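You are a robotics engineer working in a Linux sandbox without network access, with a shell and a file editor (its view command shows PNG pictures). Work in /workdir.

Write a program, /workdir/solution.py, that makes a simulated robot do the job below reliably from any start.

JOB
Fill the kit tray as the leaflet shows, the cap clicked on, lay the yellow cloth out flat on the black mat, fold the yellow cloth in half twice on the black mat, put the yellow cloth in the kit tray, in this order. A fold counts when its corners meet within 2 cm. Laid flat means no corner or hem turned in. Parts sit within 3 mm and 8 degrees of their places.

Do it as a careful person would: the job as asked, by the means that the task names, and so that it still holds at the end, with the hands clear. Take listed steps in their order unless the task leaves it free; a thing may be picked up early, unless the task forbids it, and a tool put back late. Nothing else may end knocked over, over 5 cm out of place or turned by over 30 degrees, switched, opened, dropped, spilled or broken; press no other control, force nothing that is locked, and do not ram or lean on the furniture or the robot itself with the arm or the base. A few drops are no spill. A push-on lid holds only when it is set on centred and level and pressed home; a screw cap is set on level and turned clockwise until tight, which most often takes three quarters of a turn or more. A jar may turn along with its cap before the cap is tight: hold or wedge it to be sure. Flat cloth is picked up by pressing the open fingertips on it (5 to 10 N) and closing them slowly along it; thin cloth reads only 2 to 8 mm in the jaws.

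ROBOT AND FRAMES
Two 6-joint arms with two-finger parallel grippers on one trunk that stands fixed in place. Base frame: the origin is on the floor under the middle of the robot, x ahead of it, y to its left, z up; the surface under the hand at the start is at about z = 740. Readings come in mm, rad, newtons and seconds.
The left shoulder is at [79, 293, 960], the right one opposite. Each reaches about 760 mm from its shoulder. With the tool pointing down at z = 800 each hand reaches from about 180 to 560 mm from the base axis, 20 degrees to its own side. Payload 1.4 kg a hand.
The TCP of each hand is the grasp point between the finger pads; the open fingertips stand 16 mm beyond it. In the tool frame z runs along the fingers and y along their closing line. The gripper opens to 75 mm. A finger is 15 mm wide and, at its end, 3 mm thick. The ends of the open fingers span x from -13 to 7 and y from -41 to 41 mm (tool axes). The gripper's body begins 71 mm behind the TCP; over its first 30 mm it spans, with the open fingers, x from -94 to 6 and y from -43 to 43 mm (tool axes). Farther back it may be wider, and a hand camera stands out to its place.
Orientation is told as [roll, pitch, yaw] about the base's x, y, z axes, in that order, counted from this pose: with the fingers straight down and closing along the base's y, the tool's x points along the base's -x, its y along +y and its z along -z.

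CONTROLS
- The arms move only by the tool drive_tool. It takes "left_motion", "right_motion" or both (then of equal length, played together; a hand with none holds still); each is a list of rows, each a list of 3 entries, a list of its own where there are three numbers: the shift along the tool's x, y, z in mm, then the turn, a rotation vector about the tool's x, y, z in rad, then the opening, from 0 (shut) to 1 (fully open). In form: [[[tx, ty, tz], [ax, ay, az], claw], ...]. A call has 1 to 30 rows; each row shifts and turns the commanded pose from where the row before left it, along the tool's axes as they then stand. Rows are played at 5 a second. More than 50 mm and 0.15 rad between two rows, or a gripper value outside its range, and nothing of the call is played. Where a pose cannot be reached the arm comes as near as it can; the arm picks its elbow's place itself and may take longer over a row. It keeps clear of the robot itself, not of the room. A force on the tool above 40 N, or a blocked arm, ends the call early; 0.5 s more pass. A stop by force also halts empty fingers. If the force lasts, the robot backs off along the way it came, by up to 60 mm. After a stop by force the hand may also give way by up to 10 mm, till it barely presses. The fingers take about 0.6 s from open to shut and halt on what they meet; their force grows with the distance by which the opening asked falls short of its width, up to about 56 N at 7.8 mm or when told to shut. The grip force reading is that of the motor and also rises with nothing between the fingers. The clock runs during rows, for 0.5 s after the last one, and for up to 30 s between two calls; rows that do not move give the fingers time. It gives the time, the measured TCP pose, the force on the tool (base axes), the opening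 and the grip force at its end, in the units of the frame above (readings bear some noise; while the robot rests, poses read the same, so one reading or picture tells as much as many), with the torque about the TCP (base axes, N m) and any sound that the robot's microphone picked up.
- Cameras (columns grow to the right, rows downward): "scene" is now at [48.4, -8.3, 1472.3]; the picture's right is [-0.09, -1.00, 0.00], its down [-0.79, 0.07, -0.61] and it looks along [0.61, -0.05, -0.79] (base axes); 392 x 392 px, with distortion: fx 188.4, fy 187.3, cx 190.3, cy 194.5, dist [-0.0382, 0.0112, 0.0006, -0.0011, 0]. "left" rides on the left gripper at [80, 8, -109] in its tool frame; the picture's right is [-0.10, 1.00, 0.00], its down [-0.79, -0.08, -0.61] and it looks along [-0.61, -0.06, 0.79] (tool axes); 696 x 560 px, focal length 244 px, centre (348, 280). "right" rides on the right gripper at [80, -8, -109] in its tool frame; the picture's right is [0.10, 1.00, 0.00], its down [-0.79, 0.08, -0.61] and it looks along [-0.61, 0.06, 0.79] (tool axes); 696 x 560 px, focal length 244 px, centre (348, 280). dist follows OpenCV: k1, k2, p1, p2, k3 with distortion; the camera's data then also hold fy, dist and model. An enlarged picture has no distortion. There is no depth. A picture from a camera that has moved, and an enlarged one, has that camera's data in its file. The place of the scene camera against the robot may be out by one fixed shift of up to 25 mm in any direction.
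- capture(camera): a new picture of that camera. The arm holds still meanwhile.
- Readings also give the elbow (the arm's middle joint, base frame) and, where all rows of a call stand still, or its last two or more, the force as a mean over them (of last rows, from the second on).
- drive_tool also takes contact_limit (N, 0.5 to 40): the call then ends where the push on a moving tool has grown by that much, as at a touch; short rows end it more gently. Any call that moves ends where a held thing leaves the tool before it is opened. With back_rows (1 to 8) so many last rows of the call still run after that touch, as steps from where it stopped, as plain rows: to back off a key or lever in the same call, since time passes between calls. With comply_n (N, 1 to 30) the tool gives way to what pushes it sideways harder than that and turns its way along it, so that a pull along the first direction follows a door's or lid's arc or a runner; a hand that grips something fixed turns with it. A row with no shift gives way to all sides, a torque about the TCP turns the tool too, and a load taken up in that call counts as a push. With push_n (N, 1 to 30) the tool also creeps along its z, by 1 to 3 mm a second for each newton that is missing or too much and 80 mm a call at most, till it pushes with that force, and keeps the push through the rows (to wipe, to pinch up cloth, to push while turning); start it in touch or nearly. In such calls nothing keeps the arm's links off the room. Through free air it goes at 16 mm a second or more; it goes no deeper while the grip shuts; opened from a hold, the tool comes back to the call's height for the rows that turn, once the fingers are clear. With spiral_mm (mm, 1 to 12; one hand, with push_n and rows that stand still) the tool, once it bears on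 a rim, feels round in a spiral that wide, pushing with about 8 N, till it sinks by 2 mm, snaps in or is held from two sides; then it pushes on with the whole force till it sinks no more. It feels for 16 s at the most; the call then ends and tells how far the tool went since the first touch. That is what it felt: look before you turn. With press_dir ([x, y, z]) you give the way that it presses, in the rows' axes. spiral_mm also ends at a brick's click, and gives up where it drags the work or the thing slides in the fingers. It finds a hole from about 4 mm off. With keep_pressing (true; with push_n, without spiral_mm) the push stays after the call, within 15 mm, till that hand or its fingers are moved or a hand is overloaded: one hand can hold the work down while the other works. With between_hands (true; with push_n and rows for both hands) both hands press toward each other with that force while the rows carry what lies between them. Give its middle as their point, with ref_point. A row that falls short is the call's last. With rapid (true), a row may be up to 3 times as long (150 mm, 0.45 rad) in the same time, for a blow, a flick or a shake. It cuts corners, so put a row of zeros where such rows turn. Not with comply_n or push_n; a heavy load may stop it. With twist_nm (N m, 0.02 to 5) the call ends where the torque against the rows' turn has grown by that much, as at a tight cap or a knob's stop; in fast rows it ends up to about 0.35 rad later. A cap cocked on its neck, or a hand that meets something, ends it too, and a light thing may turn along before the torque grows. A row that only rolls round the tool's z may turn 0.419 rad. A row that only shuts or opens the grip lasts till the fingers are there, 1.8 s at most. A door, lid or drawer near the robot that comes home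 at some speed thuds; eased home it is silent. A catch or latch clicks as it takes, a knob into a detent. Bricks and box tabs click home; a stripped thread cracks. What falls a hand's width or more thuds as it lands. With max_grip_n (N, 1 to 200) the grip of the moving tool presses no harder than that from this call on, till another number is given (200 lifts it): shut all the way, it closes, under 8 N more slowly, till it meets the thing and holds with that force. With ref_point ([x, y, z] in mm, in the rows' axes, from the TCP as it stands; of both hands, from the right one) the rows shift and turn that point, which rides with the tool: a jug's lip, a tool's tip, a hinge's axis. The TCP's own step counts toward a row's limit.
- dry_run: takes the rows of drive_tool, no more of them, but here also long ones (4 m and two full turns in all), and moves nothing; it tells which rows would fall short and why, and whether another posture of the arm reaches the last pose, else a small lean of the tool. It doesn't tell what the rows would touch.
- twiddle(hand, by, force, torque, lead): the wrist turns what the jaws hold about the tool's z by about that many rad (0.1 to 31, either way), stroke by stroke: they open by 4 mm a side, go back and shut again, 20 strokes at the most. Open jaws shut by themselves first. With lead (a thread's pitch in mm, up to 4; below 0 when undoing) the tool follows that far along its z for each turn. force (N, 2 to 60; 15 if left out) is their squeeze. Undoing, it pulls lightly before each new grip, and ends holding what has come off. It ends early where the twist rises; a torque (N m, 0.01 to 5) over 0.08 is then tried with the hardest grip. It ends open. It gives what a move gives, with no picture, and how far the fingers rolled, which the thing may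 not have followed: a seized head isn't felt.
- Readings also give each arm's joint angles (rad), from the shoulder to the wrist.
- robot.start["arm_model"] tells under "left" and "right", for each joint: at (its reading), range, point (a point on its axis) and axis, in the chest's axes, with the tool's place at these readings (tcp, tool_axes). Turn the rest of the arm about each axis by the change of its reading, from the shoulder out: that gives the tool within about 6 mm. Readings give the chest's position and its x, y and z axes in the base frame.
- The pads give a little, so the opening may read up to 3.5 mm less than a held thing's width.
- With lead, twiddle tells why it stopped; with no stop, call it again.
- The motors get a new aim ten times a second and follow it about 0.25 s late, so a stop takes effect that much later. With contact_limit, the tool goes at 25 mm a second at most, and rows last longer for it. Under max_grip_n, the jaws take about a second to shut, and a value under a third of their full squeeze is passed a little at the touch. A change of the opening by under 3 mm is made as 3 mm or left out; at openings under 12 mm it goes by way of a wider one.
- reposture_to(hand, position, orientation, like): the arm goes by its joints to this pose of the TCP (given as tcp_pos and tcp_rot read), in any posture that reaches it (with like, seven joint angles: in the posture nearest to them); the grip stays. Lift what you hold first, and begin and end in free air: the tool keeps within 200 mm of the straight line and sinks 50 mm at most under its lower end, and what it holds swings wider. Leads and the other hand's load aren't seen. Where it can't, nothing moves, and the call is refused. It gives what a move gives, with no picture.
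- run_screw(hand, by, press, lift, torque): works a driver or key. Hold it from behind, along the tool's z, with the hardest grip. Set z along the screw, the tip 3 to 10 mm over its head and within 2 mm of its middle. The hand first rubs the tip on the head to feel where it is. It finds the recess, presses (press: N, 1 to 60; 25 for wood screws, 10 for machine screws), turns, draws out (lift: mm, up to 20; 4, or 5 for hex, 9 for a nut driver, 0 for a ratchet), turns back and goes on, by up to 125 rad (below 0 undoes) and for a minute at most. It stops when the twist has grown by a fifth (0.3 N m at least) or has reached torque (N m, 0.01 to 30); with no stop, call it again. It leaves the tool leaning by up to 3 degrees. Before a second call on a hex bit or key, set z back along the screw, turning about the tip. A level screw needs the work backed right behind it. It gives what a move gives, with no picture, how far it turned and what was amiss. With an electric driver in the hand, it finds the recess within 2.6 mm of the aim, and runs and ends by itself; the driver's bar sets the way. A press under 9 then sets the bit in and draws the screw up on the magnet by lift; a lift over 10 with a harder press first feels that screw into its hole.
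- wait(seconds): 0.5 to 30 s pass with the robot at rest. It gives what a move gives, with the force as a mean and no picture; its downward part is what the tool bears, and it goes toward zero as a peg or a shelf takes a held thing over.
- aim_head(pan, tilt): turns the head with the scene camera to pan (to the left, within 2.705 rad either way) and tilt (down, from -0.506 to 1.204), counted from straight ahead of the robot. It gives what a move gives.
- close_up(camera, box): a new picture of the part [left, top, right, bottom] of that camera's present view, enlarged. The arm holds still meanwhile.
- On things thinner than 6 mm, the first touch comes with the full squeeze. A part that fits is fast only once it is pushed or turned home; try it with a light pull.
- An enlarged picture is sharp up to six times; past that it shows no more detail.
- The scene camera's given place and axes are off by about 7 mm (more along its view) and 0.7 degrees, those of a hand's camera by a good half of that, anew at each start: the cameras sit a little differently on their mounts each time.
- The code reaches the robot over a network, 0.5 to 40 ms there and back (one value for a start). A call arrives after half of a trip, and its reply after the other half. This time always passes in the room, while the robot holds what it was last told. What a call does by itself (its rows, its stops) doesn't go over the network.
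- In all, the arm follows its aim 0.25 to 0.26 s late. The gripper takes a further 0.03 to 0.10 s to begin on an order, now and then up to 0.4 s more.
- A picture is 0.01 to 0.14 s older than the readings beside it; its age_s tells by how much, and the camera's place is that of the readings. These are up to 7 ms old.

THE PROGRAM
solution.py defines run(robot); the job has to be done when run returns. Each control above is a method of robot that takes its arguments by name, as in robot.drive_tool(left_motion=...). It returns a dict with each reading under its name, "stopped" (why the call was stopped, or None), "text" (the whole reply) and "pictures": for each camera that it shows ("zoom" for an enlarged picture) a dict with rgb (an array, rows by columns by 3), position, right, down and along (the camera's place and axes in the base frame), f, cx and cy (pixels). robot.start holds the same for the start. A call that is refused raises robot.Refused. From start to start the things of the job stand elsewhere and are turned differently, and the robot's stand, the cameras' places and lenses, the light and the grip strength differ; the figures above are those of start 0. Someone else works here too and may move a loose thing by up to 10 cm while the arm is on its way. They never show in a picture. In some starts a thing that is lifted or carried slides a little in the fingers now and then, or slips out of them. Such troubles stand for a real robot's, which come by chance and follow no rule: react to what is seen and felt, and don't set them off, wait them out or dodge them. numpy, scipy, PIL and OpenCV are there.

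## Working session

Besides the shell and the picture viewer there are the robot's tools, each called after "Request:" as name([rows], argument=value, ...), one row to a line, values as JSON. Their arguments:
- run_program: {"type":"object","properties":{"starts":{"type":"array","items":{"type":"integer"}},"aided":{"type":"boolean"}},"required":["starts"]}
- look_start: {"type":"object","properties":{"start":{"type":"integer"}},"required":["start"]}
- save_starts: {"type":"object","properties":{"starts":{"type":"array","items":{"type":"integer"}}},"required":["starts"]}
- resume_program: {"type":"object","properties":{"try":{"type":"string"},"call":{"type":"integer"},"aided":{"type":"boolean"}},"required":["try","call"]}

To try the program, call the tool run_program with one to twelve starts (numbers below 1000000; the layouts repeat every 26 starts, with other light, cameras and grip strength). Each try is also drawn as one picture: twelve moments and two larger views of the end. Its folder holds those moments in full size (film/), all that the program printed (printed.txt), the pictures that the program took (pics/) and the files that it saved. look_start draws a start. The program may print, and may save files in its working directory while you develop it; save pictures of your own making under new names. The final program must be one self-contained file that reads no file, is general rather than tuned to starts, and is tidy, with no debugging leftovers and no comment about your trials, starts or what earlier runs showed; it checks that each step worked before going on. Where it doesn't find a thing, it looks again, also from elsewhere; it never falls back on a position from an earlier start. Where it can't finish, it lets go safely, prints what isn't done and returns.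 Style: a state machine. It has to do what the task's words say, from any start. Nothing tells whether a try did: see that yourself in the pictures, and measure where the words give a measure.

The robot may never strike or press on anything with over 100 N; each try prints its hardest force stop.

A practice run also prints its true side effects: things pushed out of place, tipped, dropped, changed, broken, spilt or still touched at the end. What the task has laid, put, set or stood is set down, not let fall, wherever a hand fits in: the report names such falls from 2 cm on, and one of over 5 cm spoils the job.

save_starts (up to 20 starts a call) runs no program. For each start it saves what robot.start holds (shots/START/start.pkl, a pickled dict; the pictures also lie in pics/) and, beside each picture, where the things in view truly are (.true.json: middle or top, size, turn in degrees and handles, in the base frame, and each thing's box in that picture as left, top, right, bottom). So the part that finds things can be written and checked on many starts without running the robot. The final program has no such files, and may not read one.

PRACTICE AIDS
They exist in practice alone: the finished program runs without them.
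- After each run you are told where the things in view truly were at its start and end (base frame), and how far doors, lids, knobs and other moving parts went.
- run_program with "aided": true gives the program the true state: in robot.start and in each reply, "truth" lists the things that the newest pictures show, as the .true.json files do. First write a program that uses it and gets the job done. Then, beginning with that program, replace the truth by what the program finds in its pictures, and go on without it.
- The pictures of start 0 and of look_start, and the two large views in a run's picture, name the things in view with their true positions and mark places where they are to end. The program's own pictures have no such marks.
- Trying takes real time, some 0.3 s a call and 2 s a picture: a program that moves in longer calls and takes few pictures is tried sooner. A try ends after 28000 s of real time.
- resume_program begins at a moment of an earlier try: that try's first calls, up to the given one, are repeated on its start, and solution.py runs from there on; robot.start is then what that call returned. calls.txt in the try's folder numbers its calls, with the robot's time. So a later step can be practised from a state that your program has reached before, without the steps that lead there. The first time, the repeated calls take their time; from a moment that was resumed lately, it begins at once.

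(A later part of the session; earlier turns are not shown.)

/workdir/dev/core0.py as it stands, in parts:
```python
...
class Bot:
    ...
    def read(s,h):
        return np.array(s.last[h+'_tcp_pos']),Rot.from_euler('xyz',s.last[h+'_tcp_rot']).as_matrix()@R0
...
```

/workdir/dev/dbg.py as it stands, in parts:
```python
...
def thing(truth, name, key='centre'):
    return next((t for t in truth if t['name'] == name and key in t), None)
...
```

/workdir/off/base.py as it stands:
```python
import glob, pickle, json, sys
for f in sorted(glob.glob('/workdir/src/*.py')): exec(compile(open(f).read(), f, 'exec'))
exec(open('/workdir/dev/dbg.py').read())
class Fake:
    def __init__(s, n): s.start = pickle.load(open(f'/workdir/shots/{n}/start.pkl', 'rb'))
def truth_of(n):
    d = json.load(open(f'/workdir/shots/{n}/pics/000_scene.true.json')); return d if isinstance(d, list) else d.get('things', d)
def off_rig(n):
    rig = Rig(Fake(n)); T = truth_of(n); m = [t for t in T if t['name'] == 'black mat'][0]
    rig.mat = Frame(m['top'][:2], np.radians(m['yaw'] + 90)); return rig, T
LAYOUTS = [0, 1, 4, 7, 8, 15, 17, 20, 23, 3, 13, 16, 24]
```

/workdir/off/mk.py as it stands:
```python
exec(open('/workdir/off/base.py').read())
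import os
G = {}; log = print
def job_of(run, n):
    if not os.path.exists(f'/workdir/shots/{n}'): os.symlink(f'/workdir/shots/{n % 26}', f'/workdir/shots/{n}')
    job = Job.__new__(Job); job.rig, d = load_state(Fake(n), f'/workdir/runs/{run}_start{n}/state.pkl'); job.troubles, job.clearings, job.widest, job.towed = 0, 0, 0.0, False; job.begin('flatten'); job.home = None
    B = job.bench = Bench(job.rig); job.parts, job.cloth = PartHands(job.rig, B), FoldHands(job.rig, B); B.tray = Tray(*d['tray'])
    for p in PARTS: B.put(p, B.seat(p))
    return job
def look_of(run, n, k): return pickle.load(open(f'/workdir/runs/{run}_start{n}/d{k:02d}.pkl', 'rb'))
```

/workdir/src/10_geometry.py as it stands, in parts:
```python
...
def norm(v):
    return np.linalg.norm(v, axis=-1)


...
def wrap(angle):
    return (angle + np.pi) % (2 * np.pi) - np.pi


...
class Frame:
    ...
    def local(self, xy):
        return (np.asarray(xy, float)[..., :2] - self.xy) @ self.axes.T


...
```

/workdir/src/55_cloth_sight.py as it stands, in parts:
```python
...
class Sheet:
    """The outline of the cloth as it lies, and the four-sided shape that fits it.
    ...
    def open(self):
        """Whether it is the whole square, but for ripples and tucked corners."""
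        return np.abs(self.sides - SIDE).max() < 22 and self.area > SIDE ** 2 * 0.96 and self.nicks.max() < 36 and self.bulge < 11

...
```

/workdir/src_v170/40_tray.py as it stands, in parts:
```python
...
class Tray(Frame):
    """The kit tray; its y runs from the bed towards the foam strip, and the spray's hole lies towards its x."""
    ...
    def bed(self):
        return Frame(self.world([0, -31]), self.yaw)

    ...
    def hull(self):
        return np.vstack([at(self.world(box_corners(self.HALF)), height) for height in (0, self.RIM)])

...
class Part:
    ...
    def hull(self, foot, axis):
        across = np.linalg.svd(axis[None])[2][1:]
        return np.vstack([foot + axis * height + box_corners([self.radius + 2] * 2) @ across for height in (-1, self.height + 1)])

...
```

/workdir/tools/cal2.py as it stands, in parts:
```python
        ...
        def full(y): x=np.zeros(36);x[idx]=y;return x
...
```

```bash
cd /workdir && sed -n '/^class Drag/,$p' src/59_parts.py; sed -n '/    def allows/,/    def joint_path/p' src/30_rig.py | head -90; grep -n "truly\|kit tray" runs/173_start129/printed.txt | head -3
```

```text
class Drag:
    """A way for an arm to slide the tray to a target, holding it by a wall of its bed."""

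    WALLS = ([([x, y], np.pi / 2) for x in (-92.5, 92.5) for y in (-95, -65, -35, -5)]
             + [([x, -122.5], 0.0) for x in (-60, -20, 20, 60)])
    OPENING = 30.0

    def __init__(self, rig, tray, target):
        self.rig, self.target, self.cost = rig, target, np.inf
        self.trays = [Tray(tray.xy + (target.xy - tray.xy) * share, tray.yaw + wrap(target.yaw - tray.yaw) * share)
                      for share in np.linspace(0, 1, 6)]
        index, turns, tilts = grid(range(len(self.WALLS)), [0, np.pi], np.arange(-8, 9) * 0.1)
        spots, along = (np.array(values)[index] for values in zip(*self.WALLS))
        axes = np.array([hand_axes(tray.yaw + along + turns, tilts) for tray in self.trays])
        positions = tcp_for(np.array([at(tray.world(spots), 13) for tray in self.trays]), axes)
        loose = [part.name for part in PARTS if not part.name in rig.obstacles or (np.abs(tray.local(rig.obstacles[part.name][0].xy)) > Tray.HALF).any()]
        clear = np.minimum(rig.clearance(positions[0], axes[0], ["bed", "near rim", "far rim", "end rim"] + loose, skim=10, gap=self.OPENING),
                           rig.clearance(positions[-1], axes[-1], [*tray.obstacles(), *(part.name for part in PARTS)], skim=10, gap=self.OPENING))
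        for arm in rig.arms:
            room = np.minimum(*(arm.rough_joints(positions - axes[..., 2] * back, axes)[1].min(0) for back in (-8, 60)))
            cost = np.where((room > 0.1) & (clear > 8), 0.5 * tilts ** 2 + 0.08 / np.maximum(room, 0.01) + 3 / np.maximum(clear, 1), np.inf)
            if cost.min() < self.cost:
                self.cost, self.arm = cost.min(), arm
                self.poses = list(zip(positions[:, cost.argmin()], axes[:, cost.argmin()]))

    def sweeps(self, part, xy):
        """Whether the tray or the hand would come near the part if it stood at these places."""
        balls = Arm.hand_balls(self.OPENING)
        centres = np.vstack([position + balls[:, :3] @ axes.T for position, axes in self.poses])
        beyond = np.stack(np.broadcast_arrays(norm(xy[..., None, :] - centres[:, :2]) - part.radius, centres[:, 2] - TABLE_Z - part.height), -1)
        by_hand = (norm(np.maximum(beyond, 0)) - np.tile(balls[:, 3], len(self.poses))).min(-1)
        by_tray = np.min([norm(np.maximum(np.abs(tray.local(xy)) - Tray.HALF, 0)) for tray in self.trays], 0) - part.radius
        return np.minimum(by_hand, by_tray) < 22

    def run(self):
        """True if the hand got hold of the wall and slid it all the way."""
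        rig, arm = self.rig, self.arm
        position, axes = self.poses[0]
        rig.park(rig.other(arm))
        rig.swing({arm: rig.joint_path(arm, [(position - axes[:, 2] * 60, axes)])[0]}, claws={arm: self.OPENING / FULL_GAP})
        view = rig.hand_zoom(arm, self.trays[0].foam_corners())
        seen, _, share = self.trays[0].fitted(view, 12, 3)
        offset = seen.world(self.trays[0].local(position)) - position[:2]
        log('   tray seen', offset.round(1), round(share, 2)); SNAP(view)
        if norm(offset) > 15 and share > 0.35:
            return False
        rig.line(arm, (position, axes), step=8)
        rig.settle(arm, within=3)
        rig.grip({arm: 0}, 7, max_grip_n=45)
        log('   wall', arm.gap, (arm.pose[0] - position).round(1))
        done = 2 < arm.gap < 9 and rig.line(arm, *self.poses[1:], step=8)
        arm.relax()
        rig.grip({arm: self.OPENING / FULL_GAP}, max_grip_n=200)
        rig.shift(arm, -arm.goal[1][:, 2] * 60, step=12)
        return done
    def allows(self, arm, positions, axes, room=0.12, clear=12.0, **options):
        positions = np.broadcast_to(positions, axes.shape[:-1])
        good = np.array(arm.rough_joints(positions, axes)[1] > room)
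        good[good] = self.clearance(positions[good], axes[good], **options) > clear
        return good

    def hand_view(self, arm, box=None):
        if box is None:
            view = View(self.robot.capture(camera=arm.name)["pictures"][arm.name])
        else:
            view = View(self.robot.close_up(camera=arm.name, box=[int(v) for v in box])["pictures"]["zoom"])
        view.q = arm.joints_in(view)
        arm.place(view)
        for part in arm.fingers(arm.gap):
            view.hide(view.hand[0] + part @ view.hand[1].T, view.f * 0.012)
        return view

    def hand_zoom(self, arm, points, margin=6):
        """A picture of a hand's camera, enlarged round these points."""
        whole = arm.lens
        pixels = whole.project(points, arm.camera(arm.pose))
        size = np.array(whole.gray.shape[::-1])
        half = size / 2 * np.clip(((np.ptp(pixels, axis=0) + 2 * margin) / size).max(), 1 / 6, 1)
        middle = np.clip((pixels.min(0) + pixels.max(0)) / 2, half, size - half)
        return self.hand_view(arm, np.rint(np.r_[middle - half, middle + half]))

    def peek(self, points, enlarged=False):
        """A picture of these points from the hand's camera that can look down on them best, or None."""
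        middle, draw, options = points.mean(0), self.chance.uniform, []
        for arm in self.arms:
            positions = at(middle[:2] + draw(-220, 220, (6000, 2)), 0) + UP * draw(110, 260, (6000, 1))
            axes = hand_axes(draw(-np.pi, np.pi, 6000), draw(0, 0.9, 6000), draw(-np.pi, np.pi, 6000))
            eyes, lenses = arm.camera((positions, axes))
            local = (points - eyes[:, None]) @ lenses
            u, v = np.moveaxis(local[..., :2] / np.maximum(local[..., 2:], 1), -1, 0)
            good = ((np.abs(u) < 1.2) & (v > -1.05) & (v < -0.05)).all(1) & (eyes[:, 0] > self.shelf(40)[:, 0].max())
            good[good] = self.allows(arm, positions[good], axes[good], 0.15, 30, gap=FULL_GAP)
            costs = norm(eyes - middle) / 300 + 2 * norm(unit(eyes - middle)[:, :2])
            options += [(costs[i], arm, (positions[i], axes[i])) for i in np.flatnonzero(good)]
        if not options:
            return None
        _, arm, pose = min(options, key=lambda option: option[0])
        self.swing({arm: self.joint_path(arm, [pose])[0]})
        view = self.hand_zoom(arm, points, 20) if enlarged else self.hand_view(arm)
        self.park(arm)
        return view

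    def learn_from(self, arm, views, slack):
        """Fit the arm's calibration anew to the mat's edges in these pictures."""
        turns = np.vstack([np.zeros(3), np.eye(3), -np.eye(3)]) * slack
        arm.sightings = []
        for view in views:
            arm.place(view)
            fits = [fit_to_mat(view, self.mat, slack, np.r_[0, 0, 0, turn]) for turn in turns]
            camera, information, counts = max(fits, key=lambda fit: fit[2].sum())
            if np.sum(counts >= 10) >= 3 and counts.sum() >= 70:
                arm.note(view.q, camera, information)
        arm.refit()

    def aim_head(self, xy):
        offset = at(xy) - self.scene["position"]
        self.heard(self.robot.aim_head(pan=heading(offset), tilt=float(np.arctan2(-offset[2], norm(offset[:2])))))
        self.scene = self.robot.capture(camera="scene")["pictures"]["scene"]

    def scene_view(self, points=None):
        """An undistorted picture of the scene camera, enlarged round these points."""
        whole = View(self.scene)
        size = np.array(whole.gray.shape[::-1])
        box = np.r_[0, 0, size]
        if points is not None:
            pixels = whole.project(points, shifted((whole.position, whole.axes), self.scene_error))
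            half = np.clip(np.ptp(pixels, axis=0).max() / 2 + 2, size.min() / 12, size.min() / 2)
            middle = np.clip((pixels.min(0) + pixels.max(0)) / 2, half, size - half)
            box = np.r_[middle - half, middle + half]
        view = View(self.robot.close_up(camera="scene", box=[int(round(v)) for v in box])["pictures"]["zoom"])
        view.position, view.axes = shifted((view.position, view.axes), self.scene_error)
        for arm in self.arms:
            for hull in arm.hulls():
                view.hide(hull)
        view.hide(self.shelf(12))
        return view

    def shelf(self, margin=0):
        """Corners of the beam that carries the two arms."""
        shift = np.mean([arm.error[12:15] for arm in self.arms], 0)
        top = self.left.point[0, 2] - 20
        return shift + np.array(list(itertools.product([-120, 160 + margin], [-420, 420], [top - 60, top])))

    def locate_mat(self):
        """Find the mat with the scene camera and calibrate that camera on it."""
```

```bash
cd /workdir && sed -n 85,100p runs/173_start129/log.txt | cut -c1-150; python3 - <<'E'
exec(open('/workdir/off/base.py').read())
for n in range(26):
    rig, T = off_rig(n); t = thing(T, 'kit tray')
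    if t is None: print(n, None); continue
    tr = Tray(t['centre'][:2], np.radians(t['yaw'] + 90))
    print(n, 'mat', rig.mat.xy.round(), round(rig.mat.yaw, 2), 'tray', rig.mat.local(tr.xy).round(), round(wrap(tr.yaw - rig.mat.yaw), 2), 'bed', tr.bed.xy.round(), 'reach', [round(norm(tr.bed.xy - a.base)) for a in rig.arms], 'ymin', rig.mat.local(tr.hull())[:, 1].min().round())
E
```

```text
STATE place_tray 252.9 13 255
   tray seen [  1.4 -10.3] 0.54
   wall 2.6 [ 1.5 -0.7  0.7]
STATE survey 271.6 13 278
   stands spray 961 0
   stands brush 470 0
   stands tube 813 0
STATE flatten 277.4 13 283
PARTS DONE at call 248
STATE flatten 277.4 13 283
  truth [[-97, 428, 2], [-77, 329, 1], [-29, 248, 1], [-190, 310, -31]] top 52.0 open 0.32 pairs [94, 101, 119, 154, 176, 192]
#1 call 252 area 19693 sides [192. 122.  64. 229.] diag [257. 149.] nicks [21.1 10.5 21.5  7.7] bulge 48.3
STATE lay_out 278.3 19 291
   grab (np.float64(0.29), 185, [-92, 422], [-32, 248]) cpu 20
   unmoved 0 469
   take left [-63. -15.] 0.0
0 mat [ 422. -135.] 0.0 tray [123. 320.] 0.0 bed [545. 154.] reach [506, 664] ymin 195.0
1 mat [372.  65.] 0.0 tray [123. 320.] 0.0 bed [495. 354.] reach [438, 785] ymin 195.0
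2 mat [372.  65.] 0.0 tray [123. 320.] 0.0 bed [495. 354.] reach [438, 785] ymin 195.0
3 mat [ 344. -182.] -0.79 tray [124. 320.] 0.0 bed [636. -65.] reach [682, 622] ymin 195.0
4 mat [422. 115.] 0.0 tray [123. 320.] 0.0 bed [545. 404.] reach [496, 855] ymin 195.0
5 mat [ 344. -182.] -0.79 tray [124. 320.] 0.0 bed [636. -65.] reach [682, 622] ymin 195.0
6 None
7 mat [ 372. -185.] 0.0 tray [123. 320.] 0.0 bed [495. 104.] reach [477, 594] ymin 195.0
8 mat [ 422. -235.] 0.0 tray [123. 320.] 0.0 bed [545.  54.] reach [544, 600] ymin 195.0
9 mat [ 422. -135.] 0.0 tray [123. 320.] 0.0 bed [545. 154.] reach [507, 665] ymin 195.0
10 mat [ 422. -135.] 0.0 tray [123. 320.] 0.0 bed [545. 154.] reach [506, 664] ymin 195.0
11 mat [ 422. -135.] 0.0 tray [123. 320.] 0.0 bed [545. 154.] reach [506, 664] ymin 195.0
12 mat [ 422. -135.] 0.0 tray [123. 320.] 0.0 bed [545. 154.] reach [506, 664] ymin 195.0
13 None
14 mat [ 422. -135.] 0.0 tray [123. 320.] 0.0 bed [545. 154.] reach [507, 664] ymin 195.0
15 mat [372. -85.] 0.0 tray [123. 320.] 0.0 bed [495. 204.] reach [445, 666] ymin 195.0
16 mat [ 309. -146.] -0.79 tray [123. 320.] 0.0 bed [600. -29.] reach [632, 604] ymin 195.0
17 mat [372. 215.] 0.0 tray [123. 320.] 0.0 bed [495. 504.] reach [480, 914] ymin 195.0
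18 None
19 None
20 mat [472. -85.] 0.0 tray [123. 320.] 0.0 bed [595. 204.] reach [544, 735] ymin 195.0
21 mat [ 422. -135.] 0.0 tray [123. 320.] 0.0 bed [545. 154.] reach [507, 664] ymin 195.0
22 mat [ 372. -185.] 0.0 tray [123. 320.] 0.0 bed [495. 104.] reach [477, 594] ymin 195.0
23 mat [ 472. -185.] 0.0 tray [123. 320.] 0.0 bed [595. 104.] reach [570, 671] ymin 195.0
24 None
25 mat [ 344. -111.] -0.79 tray [127. 234.] -3.12 bed [621. -13.] reach [642, 630] ymin 107.0
```

```bash
cd /workdir && for s in 121 124 128 111 114 127 105; do echo "== $s"; grep -E "^   (halve|flaps|lean| laid| swivel| pinned| slip| down| out|slip gap|shove|over|down)|true flaps|TROUBLE" runs/173_start$s/log.txt | grep -v "not held by its corners\|has been moved" | sed 's/np.float64//g' | cut -c1-150 | grep -v "lean\|swivel\|pinned" | head -28; done
```

```text
== 121
   halve [ 75. 157.] [0.98 0.22] left turn 0.2
   flaps left [112.5 110. ] gap 2.4 miss [1.6 0.1]
      true flaps [[-24.0, 109.0], [-18.0, -107.0]]
   flaps right [109.5 111.5] gap 2.4 miss [-0.7  2.6]
      true flaps [[-18.0, 105.0], [-16.0, -109.0]]
    laid near [-8, 0, 2] [-7, -11, 1] far [-10, 9, 2] [-7, 8, 1] tip [17, -110, 18] max 251
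   slip gap 2.4 left cost 0.42 [0.9 1.1] [0.6 0.9] floor -0.8
    slip near [-2, 4, 12] [1, 0, 5] far [-10, 9, 2] [-7, 8, 1] tip [25, -24, 7] max 245
    down near [4, 2, 14] [0, 4, 12] far [-8, 8, 2] [-4, 8, 1] tip [-25, -26, 11] max 18
    out near [8, 5, 3] [1, 8, 5] far [-7, 9, 2] [-4, 8, 1] tip [1, -33, 56] max 15
   shove None ((0.6), array([ 40., -42.]), 0.5, ['left'])
   slip gap 4.8 left cost 0.21 [0.7 1.1] [0.8 0.9] floor -0.1
    slip near [9, 2, 14] [9, -6, 21] far [-120, -2, 12] [-120, -5, 15] tip [35, -22, 7] max 11
   over [[115, 295, 187], [118, 286, 190], [118, 287, 186], [115, 290, 195]] top 224.0 open 0.14 pairs [4, 7, 9, 9, 10, 10]
   down [[64, 348, 23], [68, 339, 26], [68, 340, 22], [65, 343, 32]] top 61.0 open 0.23 pairs [4, 8, 9, 10, 10, 11]
== 124
   halve [ 118. -100.] [0.95 0.3 ] right turn 0.4
   flaps left [110. 113.] gap 2.1 miss [-0.7 -1.1]
      true flaps [[-19.0, 109.0], [-20.0, -108.0]]
   flaps right [110.  111.5] gap 2.1 miss [2.1 1.2]
      true flaps [[-20.0, 105.0], [-19.0, -114.0]]
    laid near [-4, 6, 1] [-6, 8, 2] far [-6, 10, 4] [3, 4, 1] tip [18, -106, 17] max 259
   slip gap 2.7 right cost 0.21 [0.7 1.1] [0.7 0.9] floor -0.3
    slip near [0, 8, 7] [-4, 8, 10] far [-6, 10, 4] [3, 4, 1] tip [26, -25, 5] max 257
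    down near [3, 10, 13] [5, 6, 15] far [-4, 9, 3] [1, 3, 1] tip [-27, -25, 10] max 15
    out near [4, 12, 4] [13, 7, 1] far [-2, 8, 2] [3, 4, 1] tip [3, -34, 50] max 15
   shove None ((1.71), array([-60.,   0.]), 2.5, ['right'])
   slip gap 5.1 left cost 0.42 [0.7 1.1] [0.8 0.9] floor 2.0
    slip near [8, 2, 17] [8, -5, 21] far [-115, -5, 14] [-118, -9, 20] tip [34, -23, 9] max 14
   over [[118, 272, 193], [112, 273, 198], [111, 274, 192], [106, 276, 197]] top 227.0 open 0.17 pairs [6, 7, 7, 7, 8, 13]
   down [[181, 228, 27], [175, 230, 32], [173, 230, 26], [168, 232, 31]] top 61.0 open 0.22 pairs [6, 7, 7, 8, 8, 14]
== 128
TROUBLE an arm was stopped on its way: stopped in row 1 (right hand): the held thing left the tool; the commanded pose is now the measured one
TROUBLE an arm was stopped on its way: None
   halve [135.  99.] [0.85 0.53] right turn -0.2
   flaps left [109.5 118. ] gap 2.3 miss [0.  2.1]
      true flaps [[-18.0, 102.0], [-19.0, -111.0]]
   flaps right [111. 114.] gap 2.3 miss [1.7 2.3]
      true flaps [[-19.0, 107.0], [-20.0, -110.0]]
   flaps left [115.5 115.5] gap 2.3 miss [ 0.1 -0.5]
      true flaps [[-19.0, 109.0], [-20.0, -108.0]]
    laid near [2, 3, 1] [-3, 3, 3] far [2, 3, 5] [9, -2, 1] tip [18, -105, 16] max 262
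   slip gap 2.5 right cost 0.19 [0.7 1.1] [0.8 0.9] floor -0.0
    slip near [3, 5, 6] [-1, 3, 18] far [2, 3, 6] [9, -2, 1] tip [24, -26, 8] max 260
    down near [-4, 7, 12] [-1, 2, 17] far [4, 0, 2] [6, -1, 1] tip [-26, -25, 12] max 18
    out near [-3, 9, 4] [11, -3, 5] far [4, 0, 2] [6, -1, 1] tip [1, -34, 53] max 19
   shove None ((0.79), array([-60.,  84.]), -1.25, ['right'])
   slip gap 4.2 right cost 0.23 [0.7 1.1] [0.8 0.9] floor 0.9
    slip near [10, -5, 21] [12, -6, 17] far [-121, -1, 14] [-131, -20, 33] tip [35, -20, 10] max 28
   over [[125, 285, 177], [125, 284, 181], [127, 281, 183], [112, 278, 199]] top 214.0 open 0.14 pairs [4, 4, 7, 22, 23, 26]
   down [[177, 235, 23], [178, 233, 27], [180, 231, 29], [165, 227, 45]] top 59.0 open 0.24 pairs [4, 5, 8, 23, 23, 27]
== 111
TROUBLE the cap did not get to its place
   halve [ 125. -111.] [0.98 0.22] right turn 0.2
   flaps left [114.  111.5] gap 2.4 miss [ 0.  -1.2]
      true flaps [[-19.0, 113.0], [-20.0, -106.0]]
   flaps right [107. 113.] gap 2.1 miss [0.  2.3]
      true flaps [[-15.0, 108.0], [-22.0, -107.0]]
   flaps right [107.  114.5] gap 2.1 miss [2.  3.8]
      true flaps [[-17.0, 108.0], [-21.0, -107.0]]
   flaps right [104.5 110. ] gap 2.1 miss [2.4 3.6]
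      true flaps [[-23.0, 103.0], [-24.0, -102.0]]
   flaps right [105.5 114. ] gap 2.1 miss [2.  3.7]
      true flaps [[-22.0, 104.0], [-22.0, -108.0]]
    laid near [-3, 3, 3] [-3, -4, 1] far [-12, -25, 1] [-4, 7, 3] tip [19, -104, 19] max 249
   slip gap 2.7 right cost 0.18 [0.7 1.1] [0.8 0.9] floor -2.0
    slip near [0, -1, 6] [-1, -2, 1] far [-12, -25, 1] [-4, 7, 2] tip [25, -29, 5] max 248
    down near [-6, 5, 12] [-9, 11, 20] far [-18, -27, 1] [-4, 7, 3] tip [-26, -26, 10] max 43
    out near [0, 3, 4] [-7, 12, 10] far [-18, -28, 1] [-2, 4, 1] tip [-1, -35, 52] max 42
   shove None ((0.62), array([40., 63.]), -0.75, ['right'])
   slip gap 4.5 right cost 0.21 [0.7 1.1] [0.8 0.9] floor 0.4
    slip near [12, -6, 20] [29, 1, 9] far [-102, -2, 3] [-99, -1, 8] tip [34, -23, 10] max 32
   over [[123, 308, 162], [129, 297, 170], [127, 284, 187], [115, 302, 161]] top 217.0 open 0.14 pairs [10, 15, 17, 21, 34, 35]
   down [[177, 262, 5], [183, 248, 10], [181, 234, 26], [159, 245, 5]] top 56.0 open 0.24 pairs [16, 21, 25, 25, 32, 35]
== 114
TROUBLE the brush was not picked up
TROUBLE the brush was not picked up
   halve [ 103. -125.] [1. 0.] right turn 0.0
   flaps left [114.5 109. ] gap 2.4 miss [-1.7 -0.6]
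      true flaps [[-19.0, 112.0], [-16.0, -109.0]]
   flaps right [112.5 114. ] gap 2.1 miss [0.7 0.7]
      true flaps [[-22.0, 106.0], [-15.0, -113.0]]
   flaps left [99.5 90. ] gap 2.4 miss [-0.2  2.5]
      true flaps [[-25.0, 95.0], [-27.0, -93.0]]
   flaps left [96.5 97. ] gap 3.5 miss [0.  1.9]
      true flaps [[-27.0, 91.0], [-28.0, -95.0]]
    laid near [5, 3, 1] [-6, -4, 1] far [-6, 7, 1] [10, -9, 1] tip [17, -113, 16] max 266
   slip gap 1.8 right cost 0.27 [0.7 1.1] [0.6 0.9] floor 3.4
    slip near [17, 2, 3] [-3, -4, 1] far [-5, 8, 1] [10, -7, 1] tip [24, -25, 9] max 263
TROUBLE the second fold did not take both layers
   halve [ 103. -125.] [ 1. -0.] right turn 0.0
   flaps left [ 94.  110.5] gap 2.4 miss [0.5 1.1]
      true flaps [[-31.0, 84.0], [-19.0, -108.0]]
   flaps right [111.  112.5] gap 2.1 miss [ 1.4 -1.7]
      true flaps [[-21.0, 107.0], [-6.0, -115.0]]
   flaps left [114. 109.] gap 2.4 miss [0.4 0.5]
      true flaps [[-26.0, 108.0], [-16.0, -107.0]]
    laid near [-3, 4, 1] [0, 6, 2] far [-2, -13, 1] [-1, 10, 1] tip [19, -108, 16] max 252
   slip gap 2.8 right cost 0.27 [0.7 1.1] [0.6 0.9] floor 1.4
    slip near [-1, 3, 5] [1, 1, 10] far [-1, -13, 1] [0, 10, 1] tip [25, -26, 8] max 251
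    down near [1, 7, 11] [0, -5, 7] far [-1, -13, 4] [1, 9, 3] tip [-25, -27, 12] max 22
    out near [-3, 11, 4] [1, 4, 3] far [-1, -14, 1] [2, 8, 1] tip [0, -35, 52] max 25
   shove None ((0.69), array([40., 63.]), -0.75, ['right'])
== 127
   halve [ 77. -96.] [0.99 0.12] right turn 0.2
   flaps left [105.  91.] gap 2.4 miss [1.8 1.1]
      true flaps [[-10.0, 111.0], [-18.0, -106.0]]
   flaps right [ 93.5 106. ] gap 2.4 miss [1.4 2.9]
      true flaps [[-20.0, 80.0], [-32.0, -100.0]]
   flaps left [101.5  90. ] gap 2.4 miss [ 2.2 -1.7]
      true flaps [[-9.0, 111.0], [-30.0, -83.0]]
   flaps right [111. 101.] gap 2.7 miss [0.1 0.5]
      true flaps [[-9.0, 107.0], [-28.0, -92.0]]
   flaps left [94.  91.5] gap 2.0 miss [ 1.7 -1.3]
      true flaps [[-5.0, 110.0], [-23.0, -102.0]]
   flaps right [ 80.5 103.5] gap 2.7 miss [0.3 2.2]
      true flaps [[-14.0, 67.0], [-31.0, -93.0]]
   flaps right [98.5 86.5] gap 2.4 miss [0.5 1.8]
      true flaps [[-12.0, 81.0], [-31.0, -76.0]]
    laid near [4, -6, 11] [-24, -39, 1] far [-30, 11, 1] [-2, 5, 3] tip [18, -107, 16] max 275
   slip gap 2.4 right cost 0.19 [0.7 1.1] [0.8 0.9] floor 0.4
    slip near [10, 4, 13] [-14, -25, 26] far [-30, 11, 1] [-2, 5, 3] tip [21, -29, 6] max 265
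    down near [-14, 4, 3] [1, -19, 32] far [-25, 10, 1] [0, 3, 2] tip [-27, -26, 11] max 50
    out near [-16, 12, 1] [12, -30, 1] far [-25, 10, 1] [0, 3, 3] tip [0, -33, 53] max 54
   shove None ((0.88), array([-20.,  63.]), -0.75, ['right'])
   slip gap 4.1 right cost 0.46 [0.5 1.1] [0.6 0.9] floor 0.8
    slip near [16, -23, 17] [38, -4, 1] far [-119, -37, 30] [-123, -40, 30] tip [33, -27, 6] max 60
   over [[109, 274, 171], [88, 280, 188], [127, 290, 158], [86, 276, 189]] top 205.0 open 0.14 pairs [5, 27, 28, 29, 50, 53]
   down [[167, 227, 25], [145, 233, 40], [185, 246, 5], [143, 229, 41]] top 57.0 open 0.25 pairs [5, 27, 29, 33, 55, 58]
== 105
   halve [ 60. 147.] [1.   0.02] left turn 0.0
   flaps left [95.  99.5] gap 2.9 miss [ 2.1 -3.1]
      true flaps [[-32.0, 89.0], [-26.0, -94.0]]
   flaps right [100.5 110.5] gap 2.4 miss [0.2 1.6]
      true flaps [[-16.0, 107.0], [-10.0, -112.0]]
   flaps right [104.  94.] gap 2.4 miss [-0.  -1.4]
      true flaps [[-17.0, 109.0], [-18.0, -92.0]]
   flaps right [97.5 99. ] gap 10.0 miss [-1.3  0.5]
      true flaps [[-15.0, 103.0], [-18.0, -98.0]]
    laid near [-5, -6, 2] [-16, -23, 1] far [-14, 6, 9] [1, -9, 1] tip [19, -108, 18] max 268
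TROUBLE the left hand cannot reach [340. 169. 763.]
   halve [ 63. 146.] [ 1. -0.] left turn 0.0
   flaps left [114.5 110. ] gap 2.2 miss [ 2.  -1.5]
      true flaps [[-21.0, 111.0], [-17.0, -107.0]]
   flaps right [103.  113.5] gap 2.4 miss [-1.6 -0.4]
      true flaps [[-22.0, 106.0], [-19.0, -112.0]]
   flaps right [105. 111.] gap 2.4 miss [-1.5  0.1]
      true flaps [[-25.0, 112.0], [-19.0, -108.0]]
   flaps right [101.  113.5] gap 2.4 miss [-1.9 -0.7]
      true flaps [[-30.0, 104.0], [-15.0, -113.0]]
   flaps right [105.  93.] gap 2.6 miss [-2.8 -0.1]
      true flaps [[-30.0, 108.0], [-22.0, -90.0]]
    laid near [-6, -2, 3] [-7, -13, 1] far [-4, 11, 6] [-2, -2, 2] tip [18, -112, 18] max 255
TROUBLE a finger stuck on the mat
```

```bash
cd /workdir && cat > off/a2.py <<'E'
exec(open('/workdir/off/mk.py').read())
import glob
ims = []
for k in (3, 5):
    d = look_of(173, 120, k); o = d['outline']; s = Sheet(o, d['mat'][1]); im = np.full((520, 520, 3), 255, np.uint8)
    f = lambda p: tuple(int(v) for v in ((s.centre - p[:2])[::-1] * 1.35 + 260))
    for p in o: cv2.circle(im, f(p), 1, (0, 0, 0), -1)
    for p in s.corners: cv2.circle(im, f(p), 3, (0, 0, 255), 1)
    for p in d['C']: cv2.circle(im, f(p), 3, (255, 0, 0), 1)
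    a = cv2.resize(cv2.imread(glob.glob(f'runs/173_start120/s{k:02d}_*.png')[0]), (520, 520)); b = cv2.resize(cv2.imread(f'runs/173_start120/p{k:02d}.png'), (646, 520))
    ims.append(np.hstack([im, a, b]))
cv2.imwrite('view/a.png', cv2.resize(np.vstack(ims), None, fx=.85, fy=.85))
E
python3 off/a2.py
```

```text
(no output)
```

View /workdir/view/a.png

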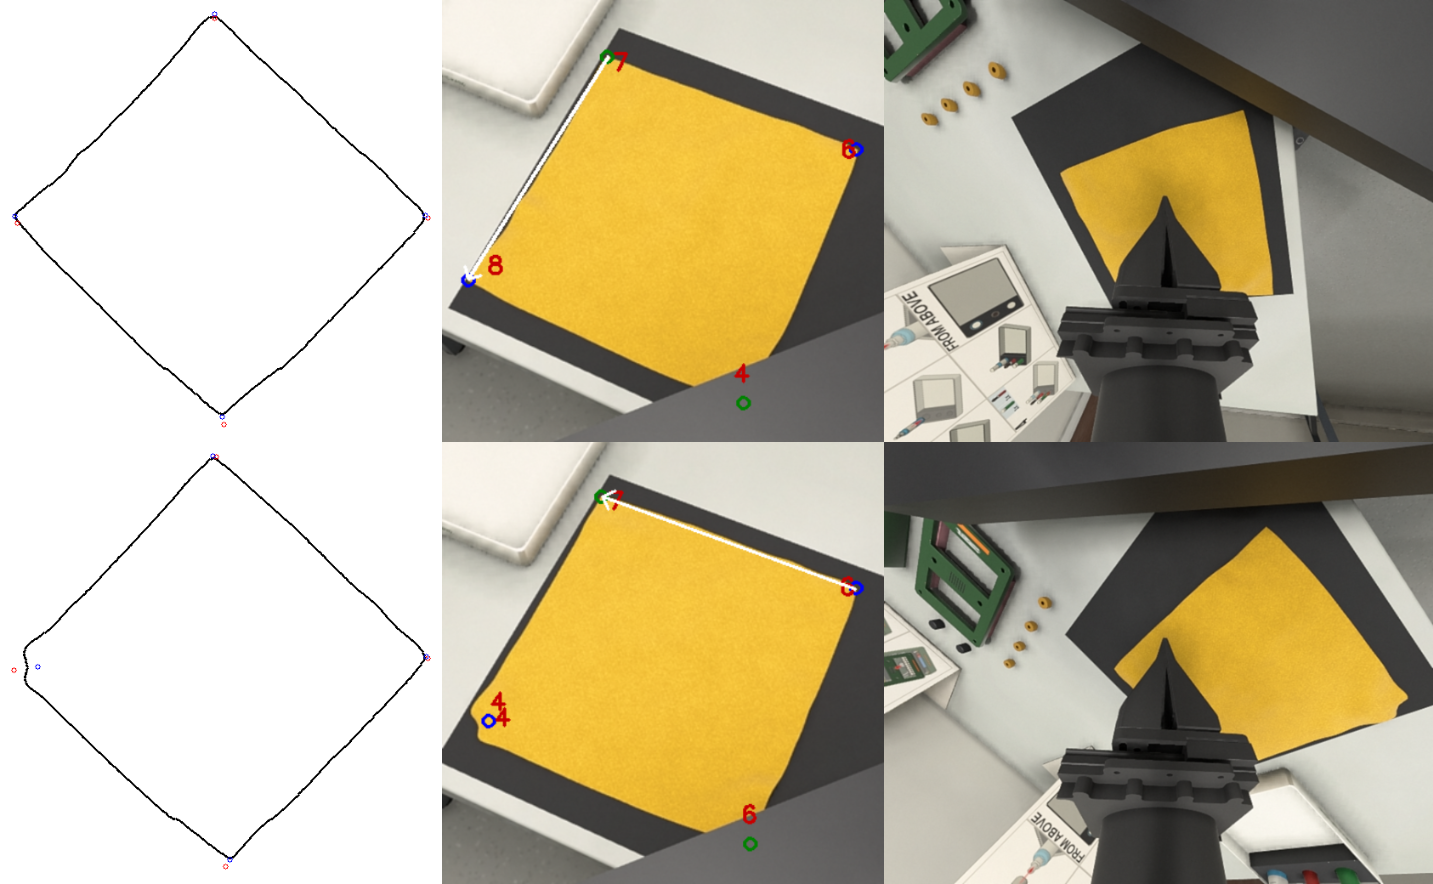

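```bash
cd /workdir && sed -n '/    def play/,/    def allows/p' src/30_rig.py
```

```text
    def play(self, paths, claws=None, **options):
        """Drive along paths of joint readings of equal length; True if the call ran to its end."""
        count = len(next(iter(paths.values())))
        for first in range(0, count, 30):
            motions = {}
            for arm, path in paths.items():
                claw = np.broadcast_to((claws or {}).get(arm, arm.claw), count)
                motions[arm.name + "_motion"] = [arm.row_to(*row) for row in list(zip(path, claw))[first:first + 30]]
            reply = self.heard(self.robot.drive_tool(**motions, **options))
            short = "out of reach" in reply["text"]
            if reply["stopped"] or short or "push_n" in options or "comply_n" in options:
                for arm in paths:
                    arm.rest_here()
            if short:
                self.sync(*paths)
            if reply["stopped"] or short:
                return False
        return True

    def sync(self, *arms):
        """In free air, give the robot an absolute aim so that its commanded pose is known again."""
        for arm in arms:
            if arm.in_step:
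                continue
            position, axes = arm.chain(arm.aim)[:2]
            angles = Rotation.from_matrix(axes @ TOOL_DOWN).as_euler("xyz")
            like = np.zeros(7)
            like[arm.joints] = arm.aim
            try:
                self.heard(self.robot.reposture_to(hand=arm.name, position=position.tolist(),
                                                   orientation=angles.tolist(), like=like.tolist()))
            except self.robot.Refused:
                continue
            arm.command, arm.lead, arm.in_step = (position, axes), np.zeros(6), not self.reply["stopped"]

    @staticmethod
    def joint_path(arm, poses):
        path = []
        for pose in poses:
            q = arm.reach(pose, -0.02)
            if q is None:
                raise Trouble(f"the {arm.name} hand cannot reach {np.round(pose[0])}")
            path.append(q)
        return path

    def move(self, goals, step=20.0, claws=None, **options):
        """Move hands in straight lines through their lists of poses, in step with each other."""
        poses = {arm: [] for arm in goals}
        starts = {arm: arm.goal for arm in goals}
        for ends in zip(*goals.values()):
            twists = {arm: twist_between(starts[arm], end) for arm, end in zip(goals, ends)}
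            count = max(max(norm(t[:3]) / step, norm(t[3:]) / min(0.105, step / 150)) for t in twists.values())
            count = max(int(np.ceil(count)), 1)
            for arm, end in zip(goals, ends):
                poses[arm] += [shifted(starts[arm], twists[arm] * (i + 1) / count) for i in range(count)]
                starts[arm] = end
        return self.play({arm: self.joint_path(arm, poses[arm]) for arm in goals}, claws, **options)

    def line(self, arm, *poses, step=20.0, claw=None, **options):
        return self.move({arm: poses}, step, None if claw is None else {arm: claw}, **options)

    def shift(self, arm, offset, **options):
        position, axes = arm.goal
        return self.line(arm, (position + offset, axes), **options)

    def grip(self, claws, rows=4, **options):
        return self.play({arm: [arm.aim] * rows for arm in claws}, claws, **options)

    def settle(self, *arms, within=2.0):
        """Lead the joints on until friction no longer keeps the hands off their aims."""
        for _ in range(4):
            off = [arm for arm in arms if norm(arm.pose[0] - arm.goal[0]) > within]
            for arm in off:
                arm.lead = arm.lead + np.clip(arm.aim - arm.q, -0.02, 0.02)
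            if not off or not self.play({arm: [arm.aim] for arm in off}):
                return

    def swing_path(self, arm, start, end, step):
        """A path by the joints that sinks no lower than the line between its ends."""
        heights = [arm.true_chain(q)[0][2] for q in (start, end)]
        for count in itertools.count(1):
            path = [start + (end - start) * i / count for i in range(count + 1)]
            poses = [arm.chain(q)[:2] for q in path]
            twists = np.array([twist_between(a, b) for a, b in zip(poses, poses[1:])])
            if norm(twists[:, :3]).max() < step and norm(twists[:, 3:]).max() < 0.105:
                break
        for i in range(1, count):
            position, axes = arm.true_chain(path[i])[:2]
            lack = heights[0] + (heights[1] - heights[0]) * i / count - position[2]
            raised = arm.reach((position + UP * lack, axes), -0.02) if lack > 0 else None
            path[i] = path[i] if raised is None else raised
        return path[1:]

    @staticmethod
    def raised(arm, q, rise):
        """Joint readings with the hand higher by rise, and drawn in as far as that takes."""
        position, axes = arm.true_chain(q)[:2]
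        inward = np.r_[unit(arm.base - position[:2]), 0]
        lifted = (arm.reach((position + UP * rise + inward * pull, axes), 0.0) for pull in np.arange(0, 2 * rise, 15))
        return next((found for found in lifted if found is not None), q)

    def route(self, arm, end, step, gap):
        """A path by the joints on which the hand and its load keep clear of what stands about."""
        best = (-np.inf, None)
        for first, last in sorted(itertools.product((0, 50, 100, 160), repeat=2), key=sum):
            stops = [arm.aim, self.raised(arm, arm.aim, first), self.raised(arm, end, last), end]
            path = [q for a, b in zip(stops, stops[1:]) if a is not b for q in self.swing_path(arm, a, b, step)] or [end]
            dense = np.linspace([arm.aim] + path[:-1], path, 4).swapaxes(0, 1).reshape(-1, 6)
            positions, axes = map(np.array, zip(*(arm.true_chain(q)[:2] for q in dense)))
            gaps = self.clearance(positions, axes, gap=gap, load=arm.load)
            from_ends = [gaps[i] - 4 + 0.15 * norm(positions - positions[i]) for i in (0, -1)]
            spare = (gaps - np.minimum(np.min(from_ends, 0), 22)).min()
            if spare > best[0]:
                best = (spare, path)
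            if spare >= 0:
                break
        return best[1]

    def in_turns(self, left, right):
        """The two arms' paths, with pauses where they would come too near each other; None if there is no way."""
        balls = [[arm.balls(*arm.true_chain(q)[:2]) for q in path] for arm, path in zip(self.arms, (left, right))]
        gaps = np.array([[ball_gap(a, b) for b in balls[1]] for a in balls[0]])
        least = min(20.0, gaps[0, 0] - 3, gaps[-1, -1] - 3)
        ways = {(0, 0): []}
        for i, j in zip(*np.nonzero(gaps >= least)):
            before = [ways[cell] for cell in ((i - 1, j), (i, j - 1), (i - 1, j - 1)) if cell in ways]
            if before:
                ways[i, j] = min(before, key=len) + [(i, j)]
        way = ways.get((len(left) - 1, len(right) - 1))
        return way and {self.left: [left[i] for i, _ in way], self.right: [right[j] for _, j in way]}

    def swing(self, goals, step=34.0, claws=None):
        """Take hands through free air to joint readings."""
        self.sync(*goals)
        gaps = {arm: max(arm.gap, (claws or {}).get(arm, 0) * FULL_GAP) for arm in goals}
        paths = self.in_turns(*[[arm.aim] + (self.route(arm, goals[arm], step, gaps[arm]) if arm in goals else [])
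                                for arm in self.arms])
        if paths is None:
            raise Trouble("the arms are in each other's way")
        if not self.play({arm: paths[arm] for arm in goals}, claws):
            raise Trouble("an arm was stopped on its way: " + str(self.reply["stopped"]))
        for arm in goals:
            lag = np.clip(arm.aim - arm.q, -0.01, 0.01) * arm.lead / arm.friction
            arm.friction = np.clip(arm.friction + 0.15 * lag * arm.in_step, 0.001, 0.03)

    def park(self, *arms):
        """Swing the arms out to their sides, high above the bench."""
        for _ in range(4):
            try:
                return self.swing(dict.fromkeys(arms, np.array([-1.15, -0.1, 1.8, 1.35, 1.57, 0.0])))
            except Trouble:
                for arm in arms:
                    self.edge_away(arm)
        raise Trouble("the arms do not get clear of the work")

    def edge_away(self, arm):
        """Take a hand a short way to where it has more room."""
        (position, axes), other = arm.goal, self.other(arm)
        positions = position + 30 * np.stack(grid([-1, 0, 1], [-1, 0, 1], [0, 1]), -1)
        turns = np.tile(axes, (len(positions), 1, 1))
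        gaps = ball_gap(arm.balls(positions, turns), other.balls(*other.goal)), self.clearance(positions, turns, gap=arm.gap)
        room = np.minimum(gaps, 60).sum(0) - 1000 * (arm.rough_joints(positions, turns)[1] < 0.05)
        self.line(arm, (positions[room.argmax()], axes), step=10)

    def clearance(self, positions, axes, ignore=(), skim=0.0, gap=None, load=()):
        """For any number of hand poses, how far the hand keeps from the bench, the trunk and what stands about.

        The bench counts as lower by skim. The fingertips count only if their gap is given."""
        hand = np.vstack([Arm.HAND if gap is None else Arm.hand_balls(gap), *load])
        centres = positions[..., None, :] + hand[:, :3] @ np.swapaxes(axes, -1, -2)
        beam = self.shelf().max(0)
        gaps = [centres[..., 2] - TABLE_Z + skim, norm(np.maximum(centres - beam, 0)[..., ::2]), norm(centres[..., :2]) - 90]
        gaps += [norm(centres[..., :2] - arm.base) - 75 for arm in self.arms]
        for name, (frame, half, height) in self.obstacles.items():
            if name not in ignore:
                beyond = np.concatenate([np.abs(frame.local(centres)) - half, centres[..., 2:] - TABLE_Z - height], -1)
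                gaps.append(norm(np.maximum(beyond, 0)))
        return (np.min(gaps, 0) - hand[:, 3]).min(-1)

    def allows(self, arm, positions, axes, room=0.12, clear=12.0, **options):
```

```bash
cd /workdir && sed -n 253,275p runs/173_start129/spy.txt | cut -c1-230; for s in 107 128; do grep -B5 "was stopped on its way" runs/173_start$s/log.txt | cut -c1-130; done
```

```text
253 291.1 drive_tool {'left_motion': 29, 'right_motion': 29}   [[572.0, 214.2, 823.5], 41.6, [-0.5, 0.4, 0.9], [427.7, 30.8, 913.3], 41.7, [-0.4, 0.1, 1.0]]
254 None close_up {'camera': 'scene', 'box': [81, 177, 147, 243]}   []
255 None capture {'camera': 'left'}   []
256 292.6 drive_tool {'left_motion': 4}   [[506.3, 202.3, 803.7], 41.6, [7.2, -0.1, -1.0]]
257 293.6 drive_tool {'left_motion': 2}   [[510.1, 201.0, 779.2], 41.6, [-4.9, 1.7, 2.3]]
258 294.3 drive_tool {'left_motion': 1}   [[507.2, 201.6, 773.5], 41.6, [-1.5, 1.2, 1.7]]
259 295.4 drive_tool {'left_motion': 3}   [[510.8, 200.4, 768.0], 41.6, [-1.1, 1.1, 2.0]]
260 296.5 drive_tool {'left_motion': 3}   [[509.1, 201.0, 762.5], 41.6, [0.5, 0.3, 6.4]]
261 300.7 drive_tool {'left_motion': 8}   [[509.9, 201.1, 764.4], 8.3, [-2.7, 1.0, 6.5]]
262 301.6 drive_tool {'left_motion': 2}   [[510.9, 200.2, 770.0], 7.2, [1.0, -0.3, 0.1]]
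263 303.4 drive_tool {'left_motion': 6}   [[519.9, 207.5, 773.7], 4.6, [-10.1, 0.4, 2.7]]
264 304.7 drive_tool {'right_motion': 5}  right hand out of reach, approached as far as the arm can: row 4 (row 4: the arm would meet the other arm; short by 9.0 mm and 0.0 rad) [[469.1, 109.2, 855.4], 41.7, [-3.8, -7.7, -0.1]]
265 305.4 reposture_to {'hand': 'right', 'position': [469.10007381587434, 109.20030156750715, 855.4003127275622], 'orientation': [0.09399368327466269, -0.8199969698971614, -0.21099949211547886], 'like': [0.9162550465443531, 0.9544
266 307.5 drive_tool {'left_motion': 5}   [[513.7, 207.8, 767.6], 44.5, [-3.2, 0.6, 1.7]]
267 312.5 drive_tool {'left_motion': 22}   [[152.7, 504.8, 1009.3], 44.5, [1.6, 0.8, -1.3]]
268 319.4 drive_tool {'left_motion': 30, 'right_motion': 30}   [[152.4, 504.8, 1009.2], 44.5, [1.0, 0.9, 1.1], [272.4, -510.9, 1000.8], 41.7, [2.4, -1.7, 0.6]]
269 321.3 drive_tool {'left_motion': 7, 'right_motion': 7}   [[152.3, 504.8, 1009.2], 44.5, [1.4, 0.7, 0.1], [151.7, -501.5, 1008.7], 41.7, [2.8, -2.6, 2.0]]
270 322.0 drive_tool {'left_motion': 1, 'right_motion': 1}   [[152.3, 504.8, 1009.2], 44.5, [-0.3, 1.0, 0.6], [151.6, -501.5, 1008.6], 41.7, [1.4, -1.0, 1.1]]
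271 None close_up {'camera': 'scene', 'box': [122, 141, 188, 206]}   []
272 None close_up {'camera': 'scene', 'box': [64, 96, 285, 317]}   []
273 None close_up {'camera': 'scene', 'box': [120, 136, 186, 201]}   []
274 322.9 drive_tool {'left_motion': 1, 'right_motion': 1}   [[152.3, 504.8, 1009.2], 44.5, [0.4, 1.3, 0.3], [151.6, -501.5, 1008.6], 41.7, [2.0, -1.2, 1.1]]
275 None close_up {'camera': 'scene', 'box': [64, 96, 285, 317]}   []
   peek 64 [ 206.99 -199.85] True
  truth [[112, 6, 2], [38, 23, 1], [-110, -115, 1], [81, 33, 1]] top 29.0 open 0.4 pairs [41, 44, 76, 202, 241, 253]
#5 call 480 area 25074 sides [226.  13. 345. 231.] diag [220. 357.] nicks [ 0.6  4.1  1.6 90.6] bulge 12.8
STATE lay_out 659.5 32 926
   grab (np.float64(0.29), 216, [51, 46], [-107, -101]) best (np.float64(0.39), 226, [-109, -114], [51, 46]) cpu 33
TROUBLE an arm was stopped on its way: None
--
   peek 77 [ 206.95 -135.53] True
  truth [[64, 127, 1], [-41, 102, 1], [-136, -83, 1], [-11, 127, 1]] top 29.0 open 0.44 pairs [39, 75, 108, 208, 244, 290]
#9 call 569 area 27656 sides [276.  63. 289. 172.] diag [331. 260.] nicks [66.   2.5 16.4 14.4] bulge 22.6
STATE lay_out 813.7 40 1151
   grab (np.float64(0.48), 224, [-48, 122], [-135, -83]) cpu 40
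TROUBLE an arm was stopped on its way: None
STATE fetch_tray 69.5 6 79
fetch [  -0. -240.]
spray set_down right tilt 0.3 [374. -54. 740.]
   sight spray [ 2.2 -0.3  0.2]
   gap 29.8 miss [4.  0.8 0. ]
TROUBLE an arm was stopped on its way: stopped in row 1 (right hand): the held thing left the tool; the commanded pose is now the 
--
   peek 71 [ 209.62 -148.94] True
  truth [[-136, 93, 2], [1, 66, 6], [127, -126, 12], [-117, -153, 1]] top 43.0 open 0.79 pairs [140, 230, 246, 246, 248, 343]
#2 call 370 area 51756 sides [187. 248. 235. 235.] diag [297. 341.] nicks [2.9 1.6 5.7 5.2] bulge 23.8
STATE lay_out 472.2 29 609
   grab (np.float64(0.68), 246, [-135, 93], [-116, -151]) cpu 29
TROUBLE an arm was stopped on its way: None
```

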